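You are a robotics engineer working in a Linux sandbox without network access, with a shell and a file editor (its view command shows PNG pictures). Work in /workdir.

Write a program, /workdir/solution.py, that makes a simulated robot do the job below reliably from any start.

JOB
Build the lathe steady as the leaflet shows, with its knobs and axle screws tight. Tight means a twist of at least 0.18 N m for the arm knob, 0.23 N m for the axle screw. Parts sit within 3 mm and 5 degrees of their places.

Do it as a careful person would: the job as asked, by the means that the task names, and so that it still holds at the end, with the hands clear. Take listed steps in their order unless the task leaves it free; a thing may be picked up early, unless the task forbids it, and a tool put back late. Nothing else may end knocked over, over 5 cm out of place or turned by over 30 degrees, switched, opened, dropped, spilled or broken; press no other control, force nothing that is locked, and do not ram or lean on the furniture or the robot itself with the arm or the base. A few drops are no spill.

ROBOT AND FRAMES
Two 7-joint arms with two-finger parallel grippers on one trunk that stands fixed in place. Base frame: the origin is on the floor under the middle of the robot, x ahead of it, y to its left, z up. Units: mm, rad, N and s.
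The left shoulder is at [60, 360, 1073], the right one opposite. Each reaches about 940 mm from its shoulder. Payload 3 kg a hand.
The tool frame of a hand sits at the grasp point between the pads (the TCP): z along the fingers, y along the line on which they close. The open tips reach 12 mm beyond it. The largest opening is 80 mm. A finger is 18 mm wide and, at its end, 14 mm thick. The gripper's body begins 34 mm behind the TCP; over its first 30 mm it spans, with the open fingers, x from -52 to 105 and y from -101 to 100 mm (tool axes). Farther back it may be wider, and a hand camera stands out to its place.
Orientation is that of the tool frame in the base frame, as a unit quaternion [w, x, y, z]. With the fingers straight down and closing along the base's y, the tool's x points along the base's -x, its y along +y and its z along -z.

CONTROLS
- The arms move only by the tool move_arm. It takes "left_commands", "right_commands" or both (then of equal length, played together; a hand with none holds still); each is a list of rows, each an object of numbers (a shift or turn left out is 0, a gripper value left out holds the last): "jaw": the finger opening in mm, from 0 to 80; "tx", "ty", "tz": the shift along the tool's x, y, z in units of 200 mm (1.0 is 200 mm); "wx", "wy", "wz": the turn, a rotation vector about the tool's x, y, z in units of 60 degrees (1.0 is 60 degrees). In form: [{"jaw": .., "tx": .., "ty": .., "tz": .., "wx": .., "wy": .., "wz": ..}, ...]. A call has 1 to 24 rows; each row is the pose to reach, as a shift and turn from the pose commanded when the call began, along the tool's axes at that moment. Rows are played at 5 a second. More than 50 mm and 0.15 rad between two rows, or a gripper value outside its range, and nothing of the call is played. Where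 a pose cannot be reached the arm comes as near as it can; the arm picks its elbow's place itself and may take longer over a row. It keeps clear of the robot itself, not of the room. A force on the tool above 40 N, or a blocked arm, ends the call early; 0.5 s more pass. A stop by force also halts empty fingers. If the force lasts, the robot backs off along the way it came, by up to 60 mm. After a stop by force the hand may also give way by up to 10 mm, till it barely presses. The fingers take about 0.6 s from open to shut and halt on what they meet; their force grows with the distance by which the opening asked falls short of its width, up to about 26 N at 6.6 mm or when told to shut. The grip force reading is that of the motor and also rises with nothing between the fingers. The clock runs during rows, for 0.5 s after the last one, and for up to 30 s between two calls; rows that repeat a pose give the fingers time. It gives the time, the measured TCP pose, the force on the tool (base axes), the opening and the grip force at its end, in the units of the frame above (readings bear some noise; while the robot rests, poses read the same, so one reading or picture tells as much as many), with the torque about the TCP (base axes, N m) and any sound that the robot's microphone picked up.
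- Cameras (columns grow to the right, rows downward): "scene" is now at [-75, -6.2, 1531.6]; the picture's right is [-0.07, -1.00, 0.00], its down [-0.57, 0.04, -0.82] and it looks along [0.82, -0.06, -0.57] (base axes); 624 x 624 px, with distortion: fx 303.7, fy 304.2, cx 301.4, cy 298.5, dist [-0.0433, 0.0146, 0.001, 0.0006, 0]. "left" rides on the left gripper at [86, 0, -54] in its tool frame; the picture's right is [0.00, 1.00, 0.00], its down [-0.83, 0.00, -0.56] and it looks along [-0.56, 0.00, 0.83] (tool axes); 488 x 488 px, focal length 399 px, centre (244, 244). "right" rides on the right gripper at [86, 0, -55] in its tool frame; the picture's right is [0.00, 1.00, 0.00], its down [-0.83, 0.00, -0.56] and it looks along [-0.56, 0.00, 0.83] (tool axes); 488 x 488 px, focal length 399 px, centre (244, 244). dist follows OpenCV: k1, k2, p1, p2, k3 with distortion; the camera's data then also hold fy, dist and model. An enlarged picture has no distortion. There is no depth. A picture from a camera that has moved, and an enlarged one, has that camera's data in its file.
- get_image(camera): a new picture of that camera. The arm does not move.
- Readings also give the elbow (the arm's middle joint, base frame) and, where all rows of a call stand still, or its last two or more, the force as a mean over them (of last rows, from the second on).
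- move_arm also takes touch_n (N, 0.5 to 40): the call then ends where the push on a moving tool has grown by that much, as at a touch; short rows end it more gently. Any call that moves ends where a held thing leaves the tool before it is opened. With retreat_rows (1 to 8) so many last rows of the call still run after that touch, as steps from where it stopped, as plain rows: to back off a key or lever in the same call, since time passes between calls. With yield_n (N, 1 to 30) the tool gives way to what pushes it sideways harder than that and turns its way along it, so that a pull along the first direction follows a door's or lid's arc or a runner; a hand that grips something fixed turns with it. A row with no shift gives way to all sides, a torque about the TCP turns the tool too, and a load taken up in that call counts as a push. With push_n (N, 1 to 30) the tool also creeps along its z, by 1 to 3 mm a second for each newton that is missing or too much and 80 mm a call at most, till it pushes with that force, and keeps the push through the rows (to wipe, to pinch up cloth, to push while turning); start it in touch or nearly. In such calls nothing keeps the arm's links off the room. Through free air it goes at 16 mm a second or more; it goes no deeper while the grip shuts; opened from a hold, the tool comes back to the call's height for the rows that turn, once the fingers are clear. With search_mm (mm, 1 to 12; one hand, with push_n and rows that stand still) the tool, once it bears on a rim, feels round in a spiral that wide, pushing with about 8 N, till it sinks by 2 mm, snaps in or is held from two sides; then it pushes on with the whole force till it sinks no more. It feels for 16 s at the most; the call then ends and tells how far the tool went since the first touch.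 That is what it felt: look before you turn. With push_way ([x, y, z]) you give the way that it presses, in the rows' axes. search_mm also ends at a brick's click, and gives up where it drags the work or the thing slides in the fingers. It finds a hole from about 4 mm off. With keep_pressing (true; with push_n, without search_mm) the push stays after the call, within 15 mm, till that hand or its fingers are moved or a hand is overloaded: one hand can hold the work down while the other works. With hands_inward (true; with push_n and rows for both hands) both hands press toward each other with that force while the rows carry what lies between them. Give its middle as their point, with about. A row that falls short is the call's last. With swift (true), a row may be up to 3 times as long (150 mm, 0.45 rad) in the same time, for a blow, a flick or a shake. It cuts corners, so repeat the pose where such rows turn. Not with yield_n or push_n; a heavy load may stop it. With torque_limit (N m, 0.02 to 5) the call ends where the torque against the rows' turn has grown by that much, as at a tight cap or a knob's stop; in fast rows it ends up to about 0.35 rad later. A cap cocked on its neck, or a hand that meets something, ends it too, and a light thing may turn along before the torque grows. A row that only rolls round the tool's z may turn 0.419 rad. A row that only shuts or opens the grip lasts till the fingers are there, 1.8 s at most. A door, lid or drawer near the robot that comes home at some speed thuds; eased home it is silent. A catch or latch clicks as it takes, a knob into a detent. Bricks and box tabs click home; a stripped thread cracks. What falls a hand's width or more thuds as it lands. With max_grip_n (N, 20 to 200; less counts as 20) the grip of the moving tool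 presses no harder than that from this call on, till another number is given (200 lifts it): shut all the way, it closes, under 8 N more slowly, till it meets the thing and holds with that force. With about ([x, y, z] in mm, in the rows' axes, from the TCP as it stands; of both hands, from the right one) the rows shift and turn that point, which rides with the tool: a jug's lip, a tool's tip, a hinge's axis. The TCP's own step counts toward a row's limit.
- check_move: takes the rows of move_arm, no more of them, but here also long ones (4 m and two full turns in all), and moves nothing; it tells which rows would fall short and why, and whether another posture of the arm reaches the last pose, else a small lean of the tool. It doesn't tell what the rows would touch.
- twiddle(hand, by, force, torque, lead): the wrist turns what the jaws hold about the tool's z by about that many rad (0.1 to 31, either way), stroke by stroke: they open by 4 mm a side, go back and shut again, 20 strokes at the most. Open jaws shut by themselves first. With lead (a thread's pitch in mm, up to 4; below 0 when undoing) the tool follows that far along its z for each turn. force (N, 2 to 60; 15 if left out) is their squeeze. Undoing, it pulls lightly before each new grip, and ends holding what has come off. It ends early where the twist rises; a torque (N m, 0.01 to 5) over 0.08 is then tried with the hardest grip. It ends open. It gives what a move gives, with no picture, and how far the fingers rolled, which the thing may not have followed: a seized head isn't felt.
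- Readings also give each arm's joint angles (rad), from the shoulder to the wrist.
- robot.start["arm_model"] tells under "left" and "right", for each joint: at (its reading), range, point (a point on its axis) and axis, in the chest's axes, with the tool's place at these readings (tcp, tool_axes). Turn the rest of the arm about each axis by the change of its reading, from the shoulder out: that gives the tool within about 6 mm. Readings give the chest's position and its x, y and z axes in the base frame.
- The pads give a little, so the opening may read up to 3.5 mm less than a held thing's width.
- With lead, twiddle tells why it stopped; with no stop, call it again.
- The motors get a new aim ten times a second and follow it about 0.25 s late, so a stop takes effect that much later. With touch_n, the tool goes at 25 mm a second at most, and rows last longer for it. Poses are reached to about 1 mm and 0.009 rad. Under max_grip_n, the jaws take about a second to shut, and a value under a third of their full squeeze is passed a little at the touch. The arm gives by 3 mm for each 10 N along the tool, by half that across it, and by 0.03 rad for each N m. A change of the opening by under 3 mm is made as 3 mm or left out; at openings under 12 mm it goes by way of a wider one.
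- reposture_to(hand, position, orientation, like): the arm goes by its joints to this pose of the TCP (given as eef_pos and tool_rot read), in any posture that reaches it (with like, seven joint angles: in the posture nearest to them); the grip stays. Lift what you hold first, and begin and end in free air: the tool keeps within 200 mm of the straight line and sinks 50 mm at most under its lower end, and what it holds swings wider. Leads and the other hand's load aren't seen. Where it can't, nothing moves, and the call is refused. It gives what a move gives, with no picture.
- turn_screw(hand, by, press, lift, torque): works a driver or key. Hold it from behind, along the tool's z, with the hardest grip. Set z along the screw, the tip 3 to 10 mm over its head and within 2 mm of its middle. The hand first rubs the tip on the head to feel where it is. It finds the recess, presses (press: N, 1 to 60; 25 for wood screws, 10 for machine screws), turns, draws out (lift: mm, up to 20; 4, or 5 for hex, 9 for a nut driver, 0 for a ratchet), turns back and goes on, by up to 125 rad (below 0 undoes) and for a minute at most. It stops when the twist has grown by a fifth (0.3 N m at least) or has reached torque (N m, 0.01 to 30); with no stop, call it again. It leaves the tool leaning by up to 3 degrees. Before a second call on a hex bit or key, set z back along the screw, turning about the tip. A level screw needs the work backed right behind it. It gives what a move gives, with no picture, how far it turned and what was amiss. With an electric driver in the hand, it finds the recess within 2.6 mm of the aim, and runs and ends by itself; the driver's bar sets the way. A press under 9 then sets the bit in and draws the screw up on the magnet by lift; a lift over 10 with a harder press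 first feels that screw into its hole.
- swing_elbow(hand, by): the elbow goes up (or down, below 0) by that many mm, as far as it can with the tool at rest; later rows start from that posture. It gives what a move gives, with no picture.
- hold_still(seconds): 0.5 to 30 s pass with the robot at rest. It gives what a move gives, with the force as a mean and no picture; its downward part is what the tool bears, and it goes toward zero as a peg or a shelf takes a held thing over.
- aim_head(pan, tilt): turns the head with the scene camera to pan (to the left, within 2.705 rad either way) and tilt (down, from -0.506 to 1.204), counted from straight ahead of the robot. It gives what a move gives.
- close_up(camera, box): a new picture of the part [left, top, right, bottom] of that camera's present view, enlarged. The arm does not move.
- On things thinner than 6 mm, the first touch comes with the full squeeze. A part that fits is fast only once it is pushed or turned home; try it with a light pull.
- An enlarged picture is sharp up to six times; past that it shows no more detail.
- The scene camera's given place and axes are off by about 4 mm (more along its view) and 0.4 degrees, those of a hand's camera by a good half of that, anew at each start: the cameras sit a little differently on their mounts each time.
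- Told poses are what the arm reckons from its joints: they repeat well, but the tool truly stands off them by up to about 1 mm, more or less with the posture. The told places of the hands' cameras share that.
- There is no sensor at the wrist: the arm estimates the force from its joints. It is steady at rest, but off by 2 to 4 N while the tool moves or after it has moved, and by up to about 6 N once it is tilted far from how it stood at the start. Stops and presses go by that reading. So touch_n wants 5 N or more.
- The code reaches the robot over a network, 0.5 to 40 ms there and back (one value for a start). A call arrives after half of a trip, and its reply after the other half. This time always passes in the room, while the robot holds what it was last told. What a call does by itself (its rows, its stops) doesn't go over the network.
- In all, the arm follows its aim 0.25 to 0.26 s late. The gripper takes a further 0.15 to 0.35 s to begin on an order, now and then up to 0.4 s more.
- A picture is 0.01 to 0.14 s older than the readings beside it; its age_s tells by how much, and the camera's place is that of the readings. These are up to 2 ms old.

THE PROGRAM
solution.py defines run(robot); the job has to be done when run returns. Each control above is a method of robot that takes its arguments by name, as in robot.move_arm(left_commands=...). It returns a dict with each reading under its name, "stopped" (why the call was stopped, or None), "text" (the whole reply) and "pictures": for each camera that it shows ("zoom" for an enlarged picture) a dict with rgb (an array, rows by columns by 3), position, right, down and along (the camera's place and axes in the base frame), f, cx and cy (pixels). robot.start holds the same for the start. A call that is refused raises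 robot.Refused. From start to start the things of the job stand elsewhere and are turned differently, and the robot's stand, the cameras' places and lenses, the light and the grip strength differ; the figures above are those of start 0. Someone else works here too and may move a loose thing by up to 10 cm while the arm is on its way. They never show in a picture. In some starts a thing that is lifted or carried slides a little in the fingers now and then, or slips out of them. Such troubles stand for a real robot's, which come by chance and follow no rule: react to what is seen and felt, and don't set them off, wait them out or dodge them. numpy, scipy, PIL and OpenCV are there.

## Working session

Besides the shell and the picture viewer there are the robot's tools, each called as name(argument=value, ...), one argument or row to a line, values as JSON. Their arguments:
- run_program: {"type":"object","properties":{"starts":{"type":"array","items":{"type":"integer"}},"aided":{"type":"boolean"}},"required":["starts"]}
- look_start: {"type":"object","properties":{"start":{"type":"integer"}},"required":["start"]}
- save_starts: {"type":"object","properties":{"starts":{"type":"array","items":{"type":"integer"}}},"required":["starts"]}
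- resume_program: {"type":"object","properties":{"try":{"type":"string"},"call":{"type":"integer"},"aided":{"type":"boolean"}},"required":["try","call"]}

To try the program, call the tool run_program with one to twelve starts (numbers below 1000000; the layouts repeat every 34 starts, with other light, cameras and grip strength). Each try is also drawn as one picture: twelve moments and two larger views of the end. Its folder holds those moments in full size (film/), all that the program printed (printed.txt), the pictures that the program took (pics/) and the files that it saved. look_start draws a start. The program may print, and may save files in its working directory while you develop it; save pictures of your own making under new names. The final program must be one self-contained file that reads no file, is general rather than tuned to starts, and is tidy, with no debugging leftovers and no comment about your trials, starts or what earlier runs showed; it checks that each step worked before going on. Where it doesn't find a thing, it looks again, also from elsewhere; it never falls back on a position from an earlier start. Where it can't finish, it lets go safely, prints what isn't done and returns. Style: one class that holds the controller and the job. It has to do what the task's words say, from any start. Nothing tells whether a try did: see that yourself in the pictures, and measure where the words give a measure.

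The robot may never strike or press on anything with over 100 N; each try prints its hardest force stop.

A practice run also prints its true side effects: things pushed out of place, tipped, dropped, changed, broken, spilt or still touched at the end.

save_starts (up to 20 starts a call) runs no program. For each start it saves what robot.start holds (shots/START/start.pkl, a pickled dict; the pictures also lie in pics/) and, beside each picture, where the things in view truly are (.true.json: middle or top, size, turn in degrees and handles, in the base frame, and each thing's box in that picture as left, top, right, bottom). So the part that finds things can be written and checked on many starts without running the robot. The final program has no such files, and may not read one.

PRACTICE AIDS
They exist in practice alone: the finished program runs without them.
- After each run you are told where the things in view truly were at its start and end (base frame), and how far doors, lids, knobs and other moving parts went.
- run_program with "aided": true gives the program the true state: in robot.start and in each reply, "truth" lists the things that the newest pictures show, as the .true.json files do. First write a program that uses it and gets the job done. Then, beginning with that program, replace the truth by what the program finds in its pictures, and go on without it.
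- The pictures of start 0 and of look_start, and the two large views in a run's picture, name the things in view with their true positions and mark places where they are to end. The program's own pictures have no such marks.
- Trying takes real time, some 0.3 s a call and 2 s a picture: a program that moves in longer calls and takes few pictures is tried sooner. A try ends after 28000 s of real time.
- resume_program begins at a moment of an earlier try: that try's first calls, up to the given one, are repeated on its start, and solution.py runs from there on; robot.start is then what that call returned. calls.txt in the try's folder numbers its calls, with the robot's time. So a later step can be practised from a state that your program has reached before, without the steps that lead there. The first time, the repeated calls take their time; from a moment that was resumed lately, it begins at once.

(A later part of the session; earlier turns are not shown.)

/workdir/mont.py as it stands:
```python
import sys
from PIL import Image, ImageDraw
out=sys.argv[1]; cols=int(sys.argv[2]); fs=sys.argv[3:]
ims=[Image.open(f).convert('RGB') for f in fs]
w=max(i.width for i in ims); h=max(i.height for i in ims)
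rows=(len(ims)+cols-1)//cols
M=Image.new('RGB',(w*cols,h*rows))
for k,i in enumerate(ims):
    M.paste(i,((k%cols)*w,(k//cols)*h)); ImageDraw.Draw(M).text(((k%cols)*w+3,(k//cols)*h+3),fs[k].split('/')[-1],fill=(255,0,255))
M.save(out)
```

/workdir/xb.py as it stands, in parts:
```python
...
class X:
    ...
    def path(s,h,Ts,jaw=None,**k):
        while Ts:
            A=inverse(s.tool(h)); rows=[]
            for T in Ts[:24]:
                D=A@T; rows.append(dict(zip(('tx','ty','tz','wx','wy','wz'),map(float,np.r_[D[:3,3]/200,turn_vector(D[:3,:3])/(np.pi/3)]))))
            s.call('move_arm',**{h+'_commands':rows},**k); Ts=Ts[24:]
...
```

```bash
cd /workdir; sed -n 790,1135p src/g_ctrl.py; head -30 src/a_geo.py
```

```text
    # ------------------------------------------------------------ tightening

    def stroke(self, hand, step=0.4, **options):
        """Turns what a hand grips clockwise for as far as the wrist goes. Gives the reason if it was stopped."""
        angle = max(0.05, SIDES[hand] * (self.roll(hand) - ROLL_MIDDLE) + STROKE / 2)
        turns = np.linspace(0, angle, min(24, int(np.ceil(angle / step))) + 1)[1:]
        rows = [{"wz": float(a / deg(60)), "tz": float(PITCH * a / (2 * np.pi) / 200)} for a in turns]
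        return self.move(hand, rows, **options)

    def wind_back(self, stance, spot):
        """Lets go, turns the wrist back by whole sixths of a turn and grips again with the tool at a spot."""
        hand = stance.hand
        self.set_jaw(hand, stance.opening)
        back = deg(60) * np.floor((ROLL_RANGE - 0.1 - SIDES[hand] * (self.roll(hand) - ROLL_MIDDLE)) / deg(60))
        yaw = attitude(self.tool(hand))[0]
        self.move(hand, [{"wz": float(-a / deg(60))} for a in np.linspace(0, back, int(back / 0.4) + 2)[1:]])
        self.glide(hand, tool_pose(spot, yaw + back))
        self.set_jaw(hand, 0)

    def tighten_knob(self, index):
        """Runs a knob down in long strokes till the twist rises, then has it drawn tight."""
        seat = seat_of("knob", index, self.fitted)
        stance = self.grip_seated("knob", index)
        hand, rise, tight = stance.hand, (self.fitted["knob", index] - seat)[2, 3], False
        try:
            for _ in range(16):
                before = self.roll(hand)
                stopped = self.stroke(hand, 0.4 if rise > 2 else 0.25, torque_limit=0.26 if rise > 2 else 0.18)
                rise = max(0.0, rise - PITCH * abs(self.roll(hand) - before) / (2 * np.pi))
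                if stopped:
                    reply = self.call("twiddle", hand=hand, by=0.8, torque=KNOB_TORQUE, lead=PITCH)
                    tight = "torque asked" in (reply["stopped"] or "")
                    if tight:
                        break
                self.wind_back(stance, apply(self.ring @ seat, stance.grip.tool[:3, 3] + UP * rise))
        finally:
            self.fitted["knob", index] = shifted(seat, UP * rise * (not tight))
            self.set_jaw(hand, stance.opening)
            self.withdraw(hand)
        if not tight:
            raise RuntimeError("the knob did not draw tight")
        self.tight.add(("knob", index))
        self.confirm(hand, "knob", index)
        if (self.fitted["knob", index] - seat)[2, 3] > 2.5:
            self.tight.remove(("knob", index))
            raise RuntimeError("the knob is not down on its washer")

    def ease_knob(self, index):
        """Undoes a knob far enough to free its arm, unless the ring turns along with it."""
        self.resets.append((index, True))
        stance = self.grip_seated("knob", index)
        hand, before = stance.hand, bearing(self.ring[:3, 0])
        self.tight.remove(("knob", index))
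        self.move(hand, [{"wz": -angle / 60} for angle in range(3, 25, 3)])
        self.see_ring(hand)
        if abs(wrap(bearing(self.ring[:3, 0]) - before)) < deg(10):
            self.move(hand, [{"wz": -angle / 60, "tz": -PITCH * angle / 360 / 200} for angle in range(12, 97, 12)])
        self.set_jaw(hand, stance.opening)
        self.withdraw(hand)
        self.confirm(hand, "knob", index)

    def start_screw(self, index):
        """Runs a screw in between the fingertips, leaving the tightening to the key."""
        seat = seat_of("screw", index, self.fitted)
        stance = self.grip_seated("screw", index)
        hand, rise, stops = stance.hand, THREAD_START["screw"], 0
        self.snug.add(("screw", index))
        for count in range(8):
            if count:
                self.wind_back(stance, apply(self.ring @ seat, stance.grip.tool[:3, 3] + UP * rise))
            before = self.roll(hand)
            stops = stops + 1 if self.stroke(hand, **({"torque_limit": 0.26} if count else {"push_n": 5})) else 0
            rise = max(0.0, rise - PITCH * abs(self.roll(hand) - before) / (2 * np.pi))
            if stops == 2 or rise < 0.3:
                break
        self.fitted["screw", index] = shifted(seat, UP * rise)
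        self.set_jaw(hand, stance.opening)
        self.withdraw(hand)
        self.confirm(hand, "screw", index)

    def take_key(self):
        """Draws the key out of its block, with the fingers along its shaft."""
        hand, grip = "right", key_grip(self.key.pose)
        for look in (True, False):
            tool = within_reach(hand, self.key.pose, grip.part, KEY_GRIP, 5)
            if look:
                self.travel(hand, shifted(tool, -tool[:3, 2] * HOVER), 45)
                self.see_key(hand)
        self.seize(self.key, Bag(hand=hand, grip=grip, opening=45), tool, -tool[:3, 2])
        self.key.stowed = False
        if self.withdraw(hand, 62, -tool[:3, 2]):
            raise RuntimeError("the key did not come out")

    def head_of(self, index, ring):
        return apply(ring @ self.fitted["screw", index], UP * MODELS["screw"].height)

    def tighten_screw(self, index):
        """Drives a screw home with the key."""
        if self.held is None:
            self.take_key()
        hand, seat = self.held.hand, seat_of("screw", index, self.fitted)
        for _ in range(6):
            head = self.head_of(index, self.ring)
            yaw = bearing(head - SHOULDERS[hand]) + deg(45)
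            self.travel(hand, tool_pose(head + UP * (KEY_GRIP + 35), yaw))
            self.see_held()
            if tilt_of(self.tool(hand) @ self.held.part) > deg(3):
                raise RuntimeError("the key has swung in the fingers")
            head = self.head_of(index, self.seat_in(self.see_ring(hand), "screw", index))
            tool = tool_pose(head, yaw)
            tool = shifted(tool, head - apply(tool, self.held.part[:3, 3]))
            if self.lower(hand, shifted(tool, UP * 6), 6.0, ((14, 8), (0, 3))) > 3:
                raise RuntimeError("the key was stopped above the screw")
            reply = self.call("turn_screw", hand=hand, by=60.0, press=10.0, lift=5.0, torque=SCREW_TORQUE)
            rise = max(0.0, (self.fitted["screw", index] - seat)[2, 3] - PITCH * reply.get("turned", 0) / (2 * np.pi))
            self.fitted["screw", index] = shifted(seat, UP * rise)
            self.free_key(index)
            if "twist" in (reply["stopped"] or ""):
                self.tight.add(("screw", index))
                return
        raise RuntimeError("the screw did not draw tight")

    def free_key(self, index):
        """Eases the key out of a screw's socket, in which it jams unless it stands upright and free of twist."""
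        held, level = self.held, self.head_of(index, self.ring)[2]
        key = self.tool(held.hand) @ held.part
        tip, straight = np.r_[key[:2, 3], min(key[2, 3], level - 3)], held.grip.part
        held.part = shifted(straight, (held.part - straight)[:3] @ [0, 0, KEY_GRIP, 1])
        for rounds in range(1, 4):
            upright = level_pose(tip, bearing(key[:3, 0]) + deg(3))
            sways = [heading(row * np.pi / 3) * deg(0.8) * rounds + UP * deg(3) * np.sin(row * np.pi / 2)
                     for row in range(18)]
            frames = [shifted(turned(upright, sway, tip), UP * 0.7 * row) for row, sway in enumerate(sways)]
            self.play(held.hand, [upright @ inverse(held.part)] * 2 + [frame @ inverse(held.part) for frame in frames])
            self.glide(held.hand, shifted(upright, UP * 30) @ inverse(held.part), 8, settle=2)
            found = self.sight_ring(held.hand)
            if found.match > 0.45 and np.linalg.norm((self.head_of(index, found.pose) - tip)[:2]) < 6:
                self.ring = found.pose
                return
            self.lower(held.hand, upright @ inverse(held.part), 6.0, ((8, 5), (0, 2)))
        self.withdraw(held.hand)

    def key_turn(self):
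        """How far the key, as it last stood in its block, is turned from how it stood at first."""
        return wrap(bearing(self.key.pose[:3, 0]) - self.key.yaw, np.pi)

    def return_key(self, stance=None):
        """Puts the key back into its block, turned as it was. One that has fallen comes there by a planned stance."""
        held, self.attempt = self.held, stance and stance.tool
        yaw = (bearing((stance.tool @ stance.grip.part)[:3, 0]) if stance
               else bearing(self.key.pose[:3, 0]) - self.key_turn())
        hand, stand = held.hand, key_stand(self.board, yaw)

        def aim(frame):
            tool = within_reach(hand, shifted(frame, UP * 2), held.part, KEY_DEPTH - 2, 2.5)
            return tool, (tool @ held.part)[:3, 2]

        for shift in (0, 4.5, -4.5, 0, 9, -9):  # the camera hardly shows how far it has swung between the pads
            tool, up = aim(stand)
            self.travel(hand, shifted(tool, up * 75))
            self.see_held()
            board = fit([self.look(hand)], MODELS["board"].layers[2:], self.board, [1, 1, 0, 0, 0, 0], 2).pose
            tool, up = aim(shifted(key_stand(board, yaw), heading(bearing(tool[:3, 0])) * shift))
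            if self.peck(hand, tool, KEY_DEPTH - 2, 1.1, up) and (self.tool(hand) - tool)[:3, 3] @ up > 8:
                self.move(hand, [{}] * 12, push_n=8, push_way=(-up @ tool[:3, :3]).tolist())
            height = (self.tool(hand) - tool)[:3, 3] @ up
            if height < 12:
                self.forget(held.thing)
                self.key.pose, self.key.stowed = stand, True
                self.release(stance.opening if stance else 45, -tool[:3, 2])
                self.see_key(hand)
                return
            self.withdraw(hand, 62 - min(height, 45), up)
        raise RuntimeError("the key would not go into its block")

    def see_key(self, hand):
        """Corrects the key's pose in its block from where a hand is."""
        found = fit_key([self.look(hand)], self.board, self.key.pose)
        self.key.stowed = found.match > 0.4
        if not self.key.stowed:
            raise RuntimeError("the key is not in its block")
        self.key.pose = found.pose

    # ------------------------------------------------------------ the job

    def standing_in(self, solids):
        """The loose parts that reach into some solids."""
        mask = build_up(np.zeros(MAP_SIZE, np.float32), solids)
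        return [thing for thing in self.loose if height_at(mask, apply(thing.pose, MODELS[thing.kind].skin)).any()]

    def hemmed_in(self, ring):
        """The loose parts that would be hard to take beside the finished steady."""
        parts = [Bag(kind=kind, pose=ring @ seat_of(kind, index, {}))
                 for kind in ORDER for index in range(COUNTS[kind])]
        room = margins(build_up(self.bench, solids_of([Bag(kind="ring", pose=ring), *parts])))
        return [thing for thing in self.standing_in(self.reserved(ring))
                if self.pick_cost(thing, grips(thing.kind, True), room) > 8]

    def ring_goal(self):
        """The best pose for the ring, with the solids that it passes on the way there."""
        fixed, choices = build_up(self.bench, solids_of([self.key])), []
        for cost, goal in ring_places(self.ring, self.home, self.board)[:80]:
            lane = [placed(blend(self.ring, goal, share), solid) for share in (0, 0.33, 0.67, 1) for solid in RING_LANE]
            if fixed[build_up(np.zeros(MAP_SIZE, np.float32), lane) > 0].max() < self.board[2, 3] + 1:
                choices.append(Bag(cost=cost + 0.7 * len(self.standing_in(lane)), goal=goal, lane=lane))
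        if not choices:
            raise RuntimeError("the ring has no room to move")
        return cheapest(choices).goal, cheapest(choices).lane

    def place_ring(self):
        """Clears the room that the steady needs, and slides the ring a little if a seat is out of reach."""
        for _ in range(12):
            goal, lane = (self.ring, []) if ring_cost(self.ring, 798) < 99 else self.ring_goal()
            blockers = self.standing_in(lane) + (self.hemmed_in(goal) if len(self.fitted) < 2 else [])
            plans = (self.plan_clearing(thing, lane + self.reserved(goal)) for thing in blockers)
            plan = next(filter(None, plans), None)
            if plan:
                self.shift(plan)
            elif not lane:
                return
            elif self.standing_in(lane):
                raise RuntimeError("a part is in the ring's way")
            else:
                self.slide_ring(goal)
        raise RuntimeError("the ring could not be brought within reach")

    def slide_ring(self, goal):
        """Draws the ring over the mat to a pose, gripping it by its band."""
        def ways(hand, ring):
            _, *around = solids_of([*self.steady(ring), *self.loose, self.key])
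            return stances(hand, ring[None], choices, margins(build_up(self.bench, around)), 0.0, self.bias)

        choices = ring_grips()
        plan = cheapest(plan for hand in HANDS for plan in pairings(ways(hand, self.ring), ways(hand, goal)))
        if not plan:
            raise RuntimeError("the ring cannot be gripped")
        stance, hand, self.attempt = plan.pick, plan.pick.hand, plan.pick.tool
        self.travel(hand, shifted(stance.tool, UP * HOVER), stance.opening)
        self.see_ring(hand)
        self.seize(Bag(kind="ring"), stance, self.ring @ stance.grip.tool)
        start, self.held = self.ring, None
        way = [blend(start, goal, share) @ stance.grip.tool for share in np.linspace(0, 1, 16)[1:]]
        stopped = self.play(hand, way, touch_n=25)
        end = self.tool(hand) @ stance.grip.part
        self.ring = level_pose(np.r_[end[:2, 3], start[2, 3]], bearing(end[:3, 0]))
        self.set_jaw(hand, stance.opening)
        self.withdraw(hand)
        self.see_ring(hand)
        if stopped:
            raise RuntimeError("the ring met something")

    def regroup(self):
        """After a setback: frees the hands and looks again at the ring and at the place where it happened."""
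        for hand in HANDS:
            if self.tool(hand)[2, 3] < BENCH_LEVEL + 150:
                self.withdraw(hand)
            self.untangle(hand)
        if self.table is None:
            return
        self.feel_grip()
        if self.held and self.held.thing is self.key:
            self.return_key()
        elif self.held:
            self.set_down(self.held.origin)
        stations = self.review(*[frame for frame in (self.ring, self.attempt, self.taken) if frame is not None])
        found = fit(sum(stations, []), assembly(self.fitted), self.ring, [5, 5, 0, 0, 0, 0.05], 10, slack=SLACK)
        if found.match > 0.45:
            self.ring = found.pose
        else:
            self.seek_ring()
        if self.unchecked:
            self.confirm(*self.unchecked)
        self.take_stock(stations)

    def persist(self, step, *arguments):
        """Carries out a step, and tries again after a setback."""
        for _ in range(14):
            try:
                if self.unsure:
                    self.regroup()
                self.unsure, self.attempt = False, None
                return step(*arguments)
            except (*SETBACKS, self.robot.Refused) as setback:
                print("Setback:", setback)
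                self.unsure = True
                self.flops = [] if self.attempt is None else [*self.flops, self.attempt]
        raise RuntimeError("too many setbacks")

    def next_step(self):
        """The first step of the leaflet that is still to do, with its arguments."""
        for kind, index in self.fitted:
            if kind == "arm" and self.misplaced(index):
                return (self.ease_knob if ("knob", index) in self.tight else self.centre_arm), index
            if kind == "knob" and (kind, index) not in self.tight:
                return self.tighten_knob, index
            if kind == "screw" and (kind, index) not in self.snug:
                return self.start_screw, index
        for kind in ORDER:
            if sum(key[0] == kind for key in self.fitted) < COUNTS[kind]:
                return self.add, kind
        if not self.held and not self.key.stowed:
            return self.add, "key"
        for index in range(len(STUDS)):
            if ("screw", index) not in self.tight:
                return self.tighten_screw, index
        if self.held or abs(self.key_turn()) > deg(15):
            return (self.return_key if self.held else self.take_key,)
        return None

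    def build(self):
        self.persist(self.get_bearings)
        for _ in range(90):
            if self.next_step():
                self.persist(self.advance)

    def advance(self):
        if self.next_step():
            step, *arguments = self.next_step()
            step(*arguments)

    def wind_up(self):
        """Puts back what is still held and takes the hands away."""
        if self.held:
            self.persist(self.regroup)
        for hand in HANDS:
            self.travel(hand, PARKED[hand], 80)

    def undone(self):
        wanted = [(kind, index) for kind in ORDER for index in range(COUNTS[kind])]
        return ([f"{kind} {index + 1} is not mounted" for kind, index in wanted if (kind, index) not in self.fitted]
                + [f"{kind} {index + 1} is not tight" for kind, index in self.fitted
                   if kind in THREAD_START and (kind, index) not in self.tight]
                + ["the key is not in its block"] * bool(self.key and not self.key.stowed))


def run(robot):
    builder = Builder(robot)
    for stage in (builder.build, builder.wind_up):
        try:
            stage()
        except (*SETBACKS, robot.Refused) as trouble:
            print("Giving up:", trouble)
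    print("Not done: " + "; ".join(builder.undone()) if builder.undone() else "The lathe steady is built.")
"""Builds the lathe steady shown on the leaflet with a two-armed robot.

Units are mm, rad, N and s. A pose is a 4 x 4 matrix; a part's own z axis
points up when the part is mounted, and its origin lies on its lowest face.
"""
from functools import cache
from itertools import product
from types import SimpleNamespace as Bag

import cv2
import numpy as np
from scipy.optimize import least_squares
from scipy.spatial.transform import Rotation

deg = np.radians
UP = np.array([0.0, 0.0, 1.0])
FINGERS_DOWN = np.diag([-1.0, 1.0, -1.0])
HANDS = ("left", "right")


# ---------------------------------------------------------------- poses

def unit(v):
    v = np.asarray(v, float)
    return v / (np.linalg.norm(v) + 1e-12)


def units(vectors):
    return vectors / (np.linalg.norm(vectors, axis=-1, keepdims=True) + 1e-9)
```

```bash
cd /workdir; python3 - <<'EOF'
import ast,re,builtins
s=open('solution.py').read(); t=ast.parse(s)
names=[n.name for n in ast.walk(t) if isinstance(n,(ast.FunctionDef,ast.ClassDef))]
for n in t.body:
    if isinstance(n,ast.Assign):
        for x in n.targets:
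            names+=[y.id for y in ast.walk(x) if isinstance(y,ast.Name)]
print('unused',[n for n in set(names) if len(re.findall(r'\b'+n+r'\b',s))<2])
import symtable
def walk(tab):
    for sym in tab.get_symbols():
        if sym.is_global() and sym.is_referenced(): yield sym.get_name()
    for c in tab.get_children(): yield from walk(c)
import solution
print('undefined',{n for n in walk(symtable.symtable(s,'s','exec')) if not hasattr(solution,n) and not hasattr(builtins,n)})
print(len(s.splitlines()), 'classes',[n.name for n in t.body if isinstance(n,ast.ClassDef)])
EOF
cp solution.py final_v1.py; md5sum solution.py
```

```text
unused ['__init__']
undefined {'top', 'y', 'kind', 'radius', 'high', 'low', 'left', 'side', 'a', 'hand', 'z', 'x'}
2504 classes ['Builder']
89a498d8fe075fb3eb3f43cb0a7e2b14  solution.py
```

run_program(
  starts=[24,25,26,27],
)

```text
start 24: the program ran to its end; ended at 1864 s after 942 calls; force stops 0; side effects: none; picture: runs/037_start24/film.png
truly, at the start (base frame, mm): steady ring middle [755.0, -50.0, 772.0], turned -90.0 degrees; steady foot middle [815.0, 275.0, 764.0], turned -90.0 degrees; slotted arm middle [635.0, 275.0, 755.0], turned -90.0 degrees; clamp washer middle [594.0, 130.0, 750.0], turned -104.0 degrees; brass axle middle [653.0, -371.0, 764.0], turned -128.0 degrees; steady wheel middle [610.0, -271.0, 758.0], turned 36.0 degrees; slotted arm middle [695.0, 275.0, 755.0], turned -90.0 degrees; clamp washer middle [702.0, 134.0, 753.0], turned 1.0 degrees; brass axle middle [819.0, -367.0, 764.0], turned 137.0 degrees; steady wheel middle [705.0, -272.0, 758.0], turned -90.0 degrees; slotted arm middle [755.0, 275.0, 755.0], turned -90.0 degrees; clamp washer middle [902.0, 186.0,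 753.0], turned -72.0 degrees; brass axle middle [675.0, -496.0, 755.0], turned -145.0 degrees; steady wheel middle [765.0, -491.0, 749.0], turned -1.0 degrees; axle screw middle [810.0, -280.0, 755.0], turned -29.0 degrees; arm knob middle [795.0, 392.0, 751.0], turned 77.0 degrees
truly, at the end (base frame, mm): steady ring middle [713.0, -45.0, 772.0], turned -68.0 degrees; steady foot middle [667.0, 67.0, 782.0], turned 22.0 degrees; slotted arm middle [751.0, -138.0, 773.0], turned -68.0 degrees; clamp washer middle [757.0, -153.0, 783.0], turned 109.0 degrees; steady wheel middle [676.0, -51.0, 793.0], turned 49.0 degrees; slotted arm middle [632.0, -45.0, 773.0], turned 172.0 degrees; clamp washer middle [781.0, 26.0, 783.0], turned 17.0 degrees; steady wheel middle [743.0, -24.0, 793.0], turned -62.0 degrees; slotted arm middle [770.0, 11.0, 773.0], turned 52.0 degrees; clamp washer middle [615.0, -43.0, 783.0], turned 41.0 degrees; steady wheel middle [735.0, -95.0, 793.0], turned -7.0 degrees; arm knob middle [757.0, -153.0, 799.0], turned 82.0 degrees; arm knob middle [781.0, 25.0, 799.0], turned 27.0 degrees; arm knob middle [615.0, -43.0, 799.0], turned 88.0 degrees; tee handle hex key middle [863.0, -341.0, 810.0], turned -90.0 degrees; buffing cloth middle [778.0, -609.0, 759.0], its own corners [[666.0, -633.0, 741.0], [773.0, -630.0, 741.0], [901.0, -531.0, 741.0], [759.0, -664.0, 762.0]], 20% lying open
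Setback: the hand was stopped on its way down to the arm
The lathe steady is built.

start 25: the program ran to its end; ended at 2202 s after 1052 calls; force stops 0; side effects: none; picture: runs/037_start25/film.png
truly, at the start (base frame, mm): steady ring middle [755.0, -150.0, 772.0], turned -90.0 degrees; steady foot middle [810.0, 298.0, 755.0], turned -162.0 degrees; slotted arm middle [619.0, 222.0, 755.0], turned 78.0 degrees; clamp washer middle [594.0, -198.0, 750.0], turned -120.0 degrees; brass axle middle [832.0, -514.0, 764.0], turned 60.0 degrees; steady wheel middle [618.0, -413.0, 758.0], turned 0.0 degrees; slotted arm middle [687.0, 234.0, 755.0], turned 87.0 degrees; clamp washer middle [593.0, 72.0, 750.0], turned 121.0 degrees; brass axle middle [607.0, -529.0, 764.0], turned -177.0 degrees; steady wheel middle [727.0, -380.0, 758.0], turned -10.0 degrees; slotted arm middle [755.0, 175.0, 755.0], turned -90.0 degrees; clamp washer middle [791.0, 31.0, 753.0], turned 131.0 degrees; brass axle middle [727.0, -531.0, 764.0], turned -76.0 degrees; steady wheel middle [623.0, -591.0, 749.0], turned 91.0 degrees; arm knob middle [815.0, 90.0, 760.0], turned -173.0 degrees; axle screw middle [584.0, -473.0, 746.0], turned 173.0 degrees
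truly, at the end (base frame, mm): steady ring middle [712.0, -158.0, 772.0], turned -66.0 degrees; steady foot middle [663.0, -47.0, 782.0], turned -156.0 degrees; slotted arm middle [753.0, -249.0, 773.0], turned -66.0 degrees; clamp washer middle [759.0, -264.0, 783.0], turned -101.0 degrees; steady wheel middle [675.0, -164.0, 793.0], turned 66.0 degrees; slotted arm middle [768.0, -100.0, 773.0], turned 53.0 degrees; steady wheel middle [735.0, -207.0, 793.0], turned 12.0 degrees; slotted arm middle [631.0, -160.0, 773.0], turned 174.0 degrees; clamp washer middle [614.0, -158.0, 783.0], turned 13.0 degrees; steady wheel middle [742.0, -135.0, 793.0], turned 76.0 degrees; arm knob middle [759.0, -265.0, 799.0], turned -91.0 degrees; axle screw middle [735.0, -208.0, 789.0], turned -47.0 degrees; arm knob middle [614.0, -158.0, 799.0], turned -31.0 degrees; arm knob middle [779.0, -86.0, 799.0], turned 79.0 degrees; tee handle hex key middle [864.0, -441.0, 810.0], turned -90.0 degrees
Setback: the arm is not where it was
Setback: the left hand did not get where it was sent (stopped in row 8 (left hand): the held thing left the tool; the commanded pose is now the measured one)
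Setback: the right hand did not get where it was sent (stopped in row 8 (right hand): the held thing left the tool; the commanded pose is now the measured one)
Setback: the screw is not in the fingers
The lathe steady is built.

start 26: the program ran to its end; ended at 1999 s after 1049 calls; force stops 0; side effects: none; picture: runs/037_start26/film.png
truly, at the start (base frame, mm): steady ring middle [755.0, -50.0, 772.0], turned -90.0 degrees; steady foot middle [828.0, 275.0, 764.0], turned 82.0 degrees; slotted arm middle [602.0, 293.0, 755.0], turned -63.0 degrees; clamp washer middle [642.0, 132.0, 753.0], turned -125.0 degrees; brass axle middle [832.0, -409.0, 764.0], turned 52.0 degrees; steady wheel middle [764.0, -494.0, 749.0], turned -18.0 degrees; slotted arm middle [695.0, 275.0, 755.0], turned -90.0 degrees; clamp washer middle [769.0, 116.0, 753.0], turned 93.0 degrees; brass axle middle [671.0, -460.0, 755.0], turned 71.0 degrees; steady wheel middle [681.0, -275.0, 758.0], turned -24.0 degrees; slotted arm middle [755.0, 275.0, 755.0], turned -90.0 degrees; clamp washer middle [902.0, 129.0, 753.0], turned -147.0 degrees; brass axle middle [631.0, -464.0, 755.0], turned -167.0 degrees; steady wheel middle [775.0, -272.0, 758.0], turned -90.0 degrees; arm knob middle [868.0, 394.0, 751.0], turned 82.0 degrees; axle screw middle [772.0, -325.0, 762.0], turned 117.0 degrees
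truly, at the end (base frame, mm): steady ring middle [714.0, -45.0, 772.0], turned -67.0 degrees; steady foot middle [666.0, 66.0, 782.0], turned -157.0 degrees; slotted arm middle [754.0, -136.0, 773.0], turned -66.0 degrees; clamp washer middle [760.0, -152.0, 783.0], turned -179.0 degrees; steady wheel middle [735.0, -95.0, 793.0], turned -13.0 degrees; slotted arm middle [632.0, -46.0, 773.0], turned 173.0 degrees; steady wheel middle [677.0, -51.0, 793.0], turned -4.0 degrees; slotted arm middle [771.0, 13.0, 773.0], turned 53.0 degrees; clamp washer middle [616.0, -44.0, 783.0], turned -66.0 degrees; steady wheel middle [744.0, -22.0, 793.0], turned -3.0 degrees; arm knob middle [616.0, -44.0, 799.0], turned -37.0 degrees; arm knob middle [781.0, 27.0, 799.0], turned -42.0 degrees; arm knob middle [760.0, -152.0, 799.0], turned 149.0 degrees; tee handle hex key middle [863.0, -341.0, 810.0], turned -90.0 degrees; buffing cloth middle [778.0, -609.0, 759.0], its own corners [[666.0, -633.0, 741.0], [773.0, -630.0, 741.0], [901.0, -531.0, 741.0], [759.0, -664.0, 762.0]], 20% lying open
Setback: the place for the arm is not free
Setback: the wheel did not come away
The lathe steady is built.

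start 27: the program ran to its end; ended at 1838 s after 966 calls; force stops 0; side effects: none; picture: runs/037_start27/film.png
truly, at the start (base frame, mm): steady ring middle [755.0, -50.0, 772.0], turned -90.0 degrees; steady foot middle [815.0, 275.0, 764.0], turned -90.0 degrees; slotted arm middle [635.0, 275.0, 755.0], turned -90.0 degrees; clamp washer middle [590.0, 187.0, 749.0], turned 6.0 degrees; brass axle middle [751.0, -489.0, 755.0], turned 32.0 degrees; steady wheel middle [681.0, -460.0, 755.0], turned 155.0 degrees; slotted arm middle [707.0, 307.0, 755.0], turned -84.0 degrees; clamp washer middle [715.0, 124.0, 753.0], turned -96.0 degrees; brass axle middle [615.0, -405.0, 764.0], turned 169.0 degrees; steady wheel middle [828.0, -267.0, 758.0], turned -178.0 degrees; slotted arm middle [755.0, 275.0, 755.0], turned -90.0 degrees; clamp washer middle [670.0, 118.0, 753.0], turned 64.0 degrees; brass axle middle [736.0, -319.0, 764.0], turned -121.0 degrees; steady wheel middle [818.0, -492.0, 749.0], turned -11.0 degrees; arm knob middle [886.0, 268.0, 760.0], turned -177.0 degrees; axle screw middle [809.0, -414.0, 755.0], turned 177.0 degrees
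truly, at the end (base frame, mm): steady ring middle [710.0, -46.0, 772.0], turned -66.0 degrees; steady foot middle [662.0, 65.0, 782.0], turned 24.0 degrees; slotted arm middle [767.0, 12.0, 773.0], turned 54.0 degrees; steady wheel middle [740.0, -24.0, 793.0], turned -65.0 degrees; slotted arm middle [629.0, -48.0, 773.0], turned 174.0 degrees; steady wheel middle [674.0, -53.0, 793.0], turned -123.0 degrees; slotted arm middle [750.0, -138.0, 773.0], turned -66.0 degrees; clamp washer middle [757.0, -153.0, 783.0], turned 147.0 degrees; steady wheel middle [732.0, -96.0, 793.0], turned 45.0 degrees; arm knob middle [757.0, -153.0, 799.0], turned -91.0 degrees; arm knob middle [777.0, 26.0, 799.0], turned -156.0 degrees; arm knob middle [612.0, -46.0, 799.0], turned 72.0 degrees; tee handle hex key middle [863.0, -340.0, 810.0], turned -90.0 degrees; buffing cloth middle [778.0, -609.0, 759.0], its own corners [[666.0, -633.0, 741.0], [773.0, -630.0, 741.0], [901.0, -531.0, 741.0], [759.0, -664.0, 762.0]], 20% lying open
Setback: the washer is not in the fingers
Setback: the right hand did not get where it was sent (stopped in row 8 (right hand): the held thing left the tool; the commanded pose is now the measured one)
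Setback: the right hand did not get where it was sent (stopped in row 8 (right hand): the held thing left the tool; the commanded pose is now the measured one)
The lathe steady is built.
```

```bash
cd /workdir; ls runs/037_start24 runs/037_start24/film | head -40; cat > chk.py <<'EOF'
import sys,re,numpy as np
# usage: python3 chk.py <<< "text of an end line"
for line in sys.stdin:
    if 'steady ring' not in line: continue
    T=[(n.strip(),np.array([float(x),float(y),float(z)]),float(a)) for n,x,y,z,a in re.findall(r'([a-z ]+) middle \[([-\d.]+), ([-\d.]+), ([-\d.]+)\], turned ([-\d.]+)',line)]
    _,m,yaw=T[0]; c=m[:2]+12.5*np.array([np.cos(np.radians(yaw)),np.sin(np.radians(yaw))])
    print(line[:3],' '.join('%s r%.1f a%.0f z%d'%(n.split()[-1],np.linalg.norm(p[:2]-c),(np.degrees(np.arctan2(*(p[:2]-c)[::-1]))-yaw+180)%360-180,p[2]) for n,p,a in T[1:] if 'key' not in n))
EOF
python3 chk.py <<'EOF'
24: steady ring middle [713.0, -45.0, 772.0], turned -68.0 degrees; steady foot middle [667.0, 67.0, 782.0], turned 22.0 degrees; slotted arm middle [751.0, -138.0, 773.0], turned -68.0 degrees; clamp washer middle [757.0, -153.0, 783.0], turned 109.0 degrees; steady wheel middle [676.0, -51.0, 793.0], turned 49.0 degrees; slotted arm middle [632.0, -45.0, 773.0], turned 172.0 degrees; clamp washer middle [781.0, 26.0, 783.0], turned 17.0 degrees; steady wheel middle [743.0, -24.0, 793.0], turned -62.0 degrees; slotted arm middle [770.0, 11.0, 773.0], turned 52.0 degrees; clamp washer middle [615.0, -43.0, 783.0], turned 41.0 degrees; steady wheel middle [735.0, -95.0, 793.0], turned -7.0 degrees; arm knob middle [757.0, -153.0, 799.0], turned 82.0 degrees; arm knob middle [781.0, 25.0, 799.0], turned 27.0 degrees; arm knob middle [615.0, -43.0, 799.0], turned 88.0 degrees
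25: steady ring middle [712.0, -158.0, 772.0], turned -66.0 degrees; steady foot middle [663.0, -47.0, 782.0], turned -156.0 degrees; slotted arm middle [753.0, -249.0, 773.0], turned -66.0 degrees; clamp washer middle [759.0, -264.0, 783.0], turned -101.0 degrees; steady wheel middle [675.0, -164.0, 793.0], turned 66.0 degrees; slotted arm middle [768.0, -100.0, 773.0], turned 53.0 degrees; steady wheel middle [735.0, -207.0, 793.0], turned 12.0 degrees; slotted arm middle [631.0, -160.0, 773.0], turned 174.0 degrees; clamp washer middle [614.0, -158.0, 783.0], turned 13.0 degrees; steady wheel middle [742.0, -135.0, 793.0], turned 76.0 degrees; arm knob middle [759.0, -265.0, 799.0], turned -91.0 degrees; axle screw middle [735.0, -208.0, 789.0], turned -47.0 degrees; arm knob middle [614.0, -158.0, 799.0], turned -31.0 degrees; arm knob middle [779.0, -86.0, 799.0], turned 79.0 degrees
26: steady ring middle [714.0, -45.0, 772.0], turned -67.0 degrees; steady foot middle [666.0, 66.0, 782.0], turned -157.0 degrees; slotted arm middle [754.0, -136.0, 773.0], turned -66.0 degrees; clamp washer middle [760.0, -152.0, 783.0], turned -179.0 degrees; steady wheel middle [735.0, -95.0, 793.0], turned -13.0 degrees; slotted arm middle [632.0, -46.0, 773.0], turned 173.0 degrees; steady wheel middle [677.0, -51.0, 793.0], turned -4.0 degrees; slotted arm middle [771.0, 13.0, 773.0], turned 53.0 degrees; clamp washer middle [616.0, -44.0, 783.0], turned -66.0 degrees; steady wheel middle [744.0, -22.0, 793.0], turned -3.0 degrees; arm knob middle [616.0, -44.0, 799.0], turned -37.0 degrees; arm knob middle [781.0, 27.0, 799.0], turned -42.0 degrees; arm knob middle [760.0, -152.0, 799.0], turned 149.0 degrees
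27: steady ring middle [710.0, -46.0, 772.0], turned -66.0 degrees; steady foot middle [662.0, 65.0, 782.0], turned 24.0 degrees; slotted arm middle [767.0, 12.0, 773.0], turned 54.0 degrees; steady wheel middle [740.0, -24.0, 793.0], turned -65.0 degrees; slotted arm middle [629.0, -48.0, 773.0], turned 174.0 degrees; steady wheel middle [674.0, -53.0, 793.0], turned -123.0 degrees; slotted arm middle [750.0, -138.0, 773.0], turned -66.0 degrees; clamp washer middle [757.0, -153.0, 783.0], turned 147.0 degrees; steady wheel middle [732.0, -96.0, 793.0], turned 45.0 degrees; arm knob middle [757.0, -153.0, 799.0], turned -91.0 degrees; arm knob middle [777.0, 26.0, 799.0], turned -156.0 degrees; arm knob middle [612.0, -46.0, 799.0], turned 72.0 degrees
EOF
for s in 24 25 26 27; do echo == $s; grep -E "twiddle|turn_screw" runs/037_start$s/calls.txt | cut -c1-260; done
```

```text
runs/037_start24:
calls.txt
film
film.png
pics
printed.txt
solution.py

runs/037_start24/film:
00_0s.png
01_58s.png
02_120s.png
03_171s.png
04_271s.png
05_426s.png
06_652s.png
07_854s.png
08_1058s.png
09_1237s.png
10_1522s.png
11_1864s.png
24: foot r133.6 a-180 z782 arm r88.0 a0 z773 washer r104.1 a0 z783 wheel r42.1 a-120 z793 arm r86.5 a-120 z773 washer r104.1 a121 z783 wheel r41.3 a120 z793 arm r85.5 a120 z773 washer r103.6 a-120 z783 wheel r42.1 a2 z793 knob r104.1 a0 z799 knob r103.3 a120 z799 knob r103.6 a-120 z799
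25: foot r133.8 a180 z782 arm r87.3 a0 z773 washer r103.5 a-0 z783 wheel r42.4 a-121 z793 arm r86.1 a120 z773 wheel r41.6 a1 z793 arm r86.6 a-120 z773 washer r103.7 a-120 z783 wheel r42.5 a120 z793 knob r104.4 a-0 z799 screw r42.5 a1 z789 knob r103.7 a-120 z799 knob r103.9 a119 z799
26: foot r133.4 a-180 z782 arm r86.9 a1 z773 washer r104.0 a0 z783 wheel r41.7 a-0 z793 arm r87.5 a-120 z773 wheel r42.2 a-120 z793 arm r86.9 a120 z773 washer r103.6 a-120 z783 wheel r42.7 a121 z793 knob r103.6 a-120 z799 knob r104.1 a120 z799 knob r104.0 a0 z799
27: foot r133.4 a179 z782 arm r86.7 a119 z773 wheel r41.7 a119 z793 arm r86.6 a-120 z773 wheel r41.3 a-120 z793 arm r87.8 a-1 z773 washer r104.4 a-0 z783 wheel r42.1 a-0 z793 knob r104.4 a-0 z799 knob r103.9 a119 z799 knob r103.7 a-120 z799
== 24
333 575.0 s twiddle
339 590.1 s twiddle
345 609.7 s twiddle
404 721.9 s twiddle
410 738.4 s twiddle
421 769.4 s twiddle
495 908.8 s twiddle
511 953.0 s twiddle
894 1653.3 s turn_screw
903 1731.4 s turn_screw
912 1754.5 s turn_screw
921 1829.8 s turn_screw
== 25
344 606.0 s twiddle
350 629.4 s twiddle
463 846.0 s twiddle
554 1022.8 s twiddle
565 1046.1 s twiddle
571 1064.2 s twiddle
974 1840.2 s turn_screw
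983 1907.3 s turn_screw
992 1977.3 s turn_screw
1001 2041.8 s turn_screw
1010 2116.6 s turn_screw
1019 2150.3 s turn_screw
== 26
463 786.1 s twiddle
528 925.0 s twiddle
612 1088.3 s twiddle
1001 1829.0 s turn_screw
1010 1905.3 s turn_screw
1019 1931.0 s turn_screw
1028 1964.2 s turn_screw
== 27
318 574.5 s twiddle
354 658.8 s twiddle
418 791.8 s twiddle
424 812.2 s twiddle
507 975.4 s twiddle
513 988.6 s twiddle
519 1000.1 s twiddle
525 1017.2 s twiddle
933 1746.0 s turn_screw
942 1777.2 s turn_screw
951 1811.3 s turn_screw
```

```bash
cd /workdir; python3 - <<'EOF'
from PIL import Image
import glob
ims=[]
for s in (24,25,26,27):
    im=Image.open(f'runs/037_start{s}/film.png'); print(im.size)
    ims.append(im)
EOF
for s in 24 25 26 27; do ls runs/037_start$s/pics/*.png | sort -t/ -k4 -n | tail -4 | tr '\n' ' '; echo; done
```

```text
(1280, 1000)
(1280, 1000)
(1280, 1000)
(1280, 1000)
runs/037_start24/pics/989_right.png runs/037_start24/pics/991_zoom.png runs/037_start24/pics/992_right.png runs/037_start24/pics/1005_right.png 
runs/037_start25/pics/1087_right.png runs/037_start25/pics/1089_zoom.png runs/037_start25/pics/1090_right.png runs/037_start25/pics/1115_right.png 
runs/037_start26/pics/1095_right.png runs/037_start26/pics/1097_zoom.png runs/037_start26/pics/1098_right.png runs/037_start26/pics/1111_right.png 
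runs/037_start27/pics/1017_right.png runs/037_start27/pics/1019_zoom.png runs/037_start27/pics/1020_right.png runs/037_start27/pics/1027_right.png 
```

View /workdir/runs/037_start25/film.png

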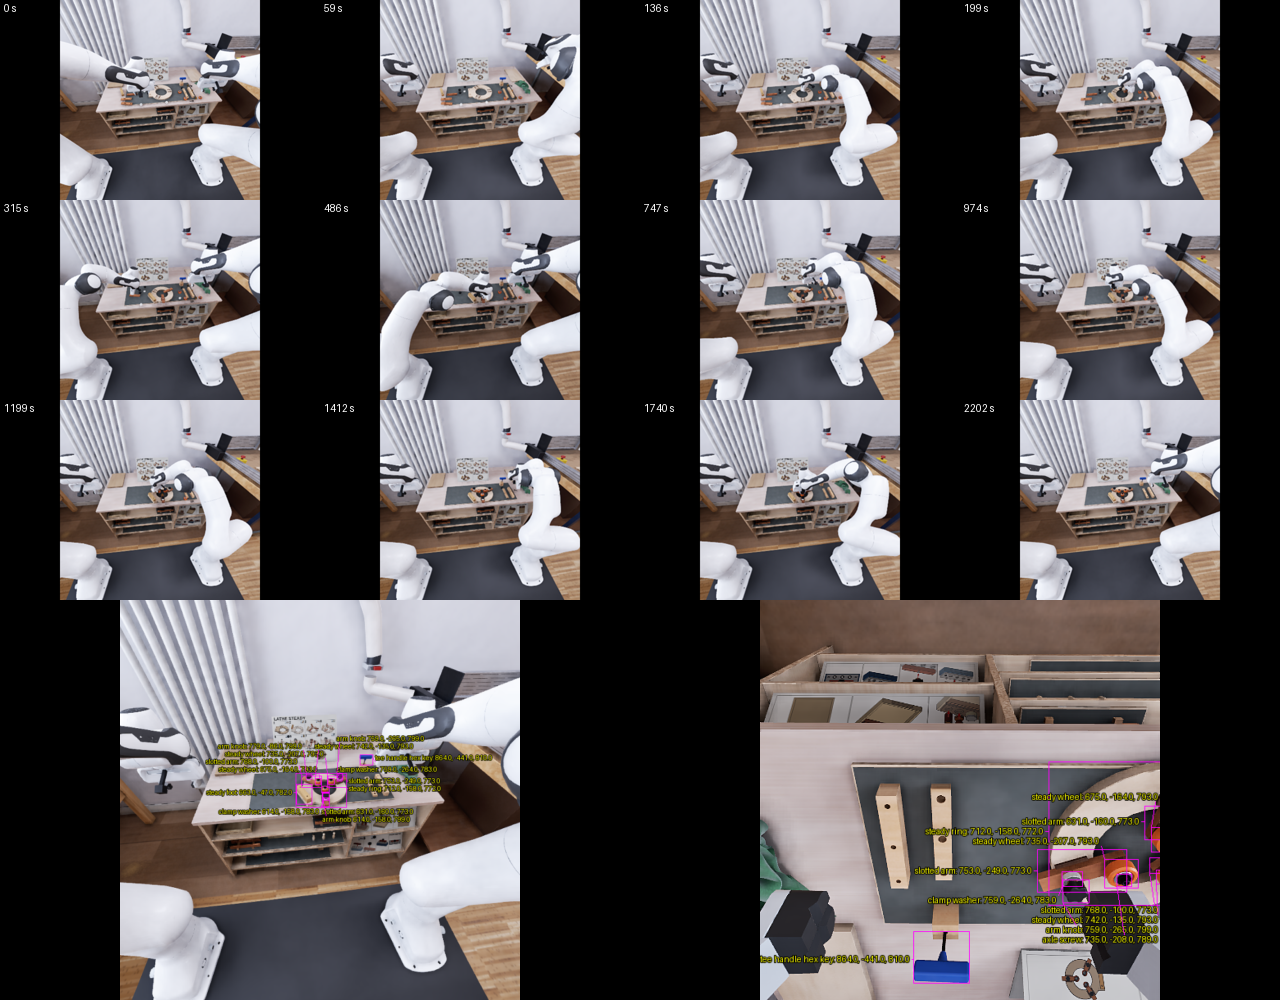

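```bash
cd /workdir; cat > ends.sh <<'EOF'
# last hand-camera view of the ring in each try
files=""
for r in "$@"; do files="$files $(python3 - <<PY
import glob,os
f=sorted(glob.glob('runs/$r/pics/*.png'),key=lambda f:int(os.path.basename(f).split('_')[0]))
z=[i for i,x in enumerate(f) if 'zoom' in x][-1]
print(f[z-1])
PY
)"; done
python3 mont.py pics/m.png 2 $files
EOF
bash ends.sh 037_start24 037_start25 037_start26 037_start27
```

```text
(no output)
```

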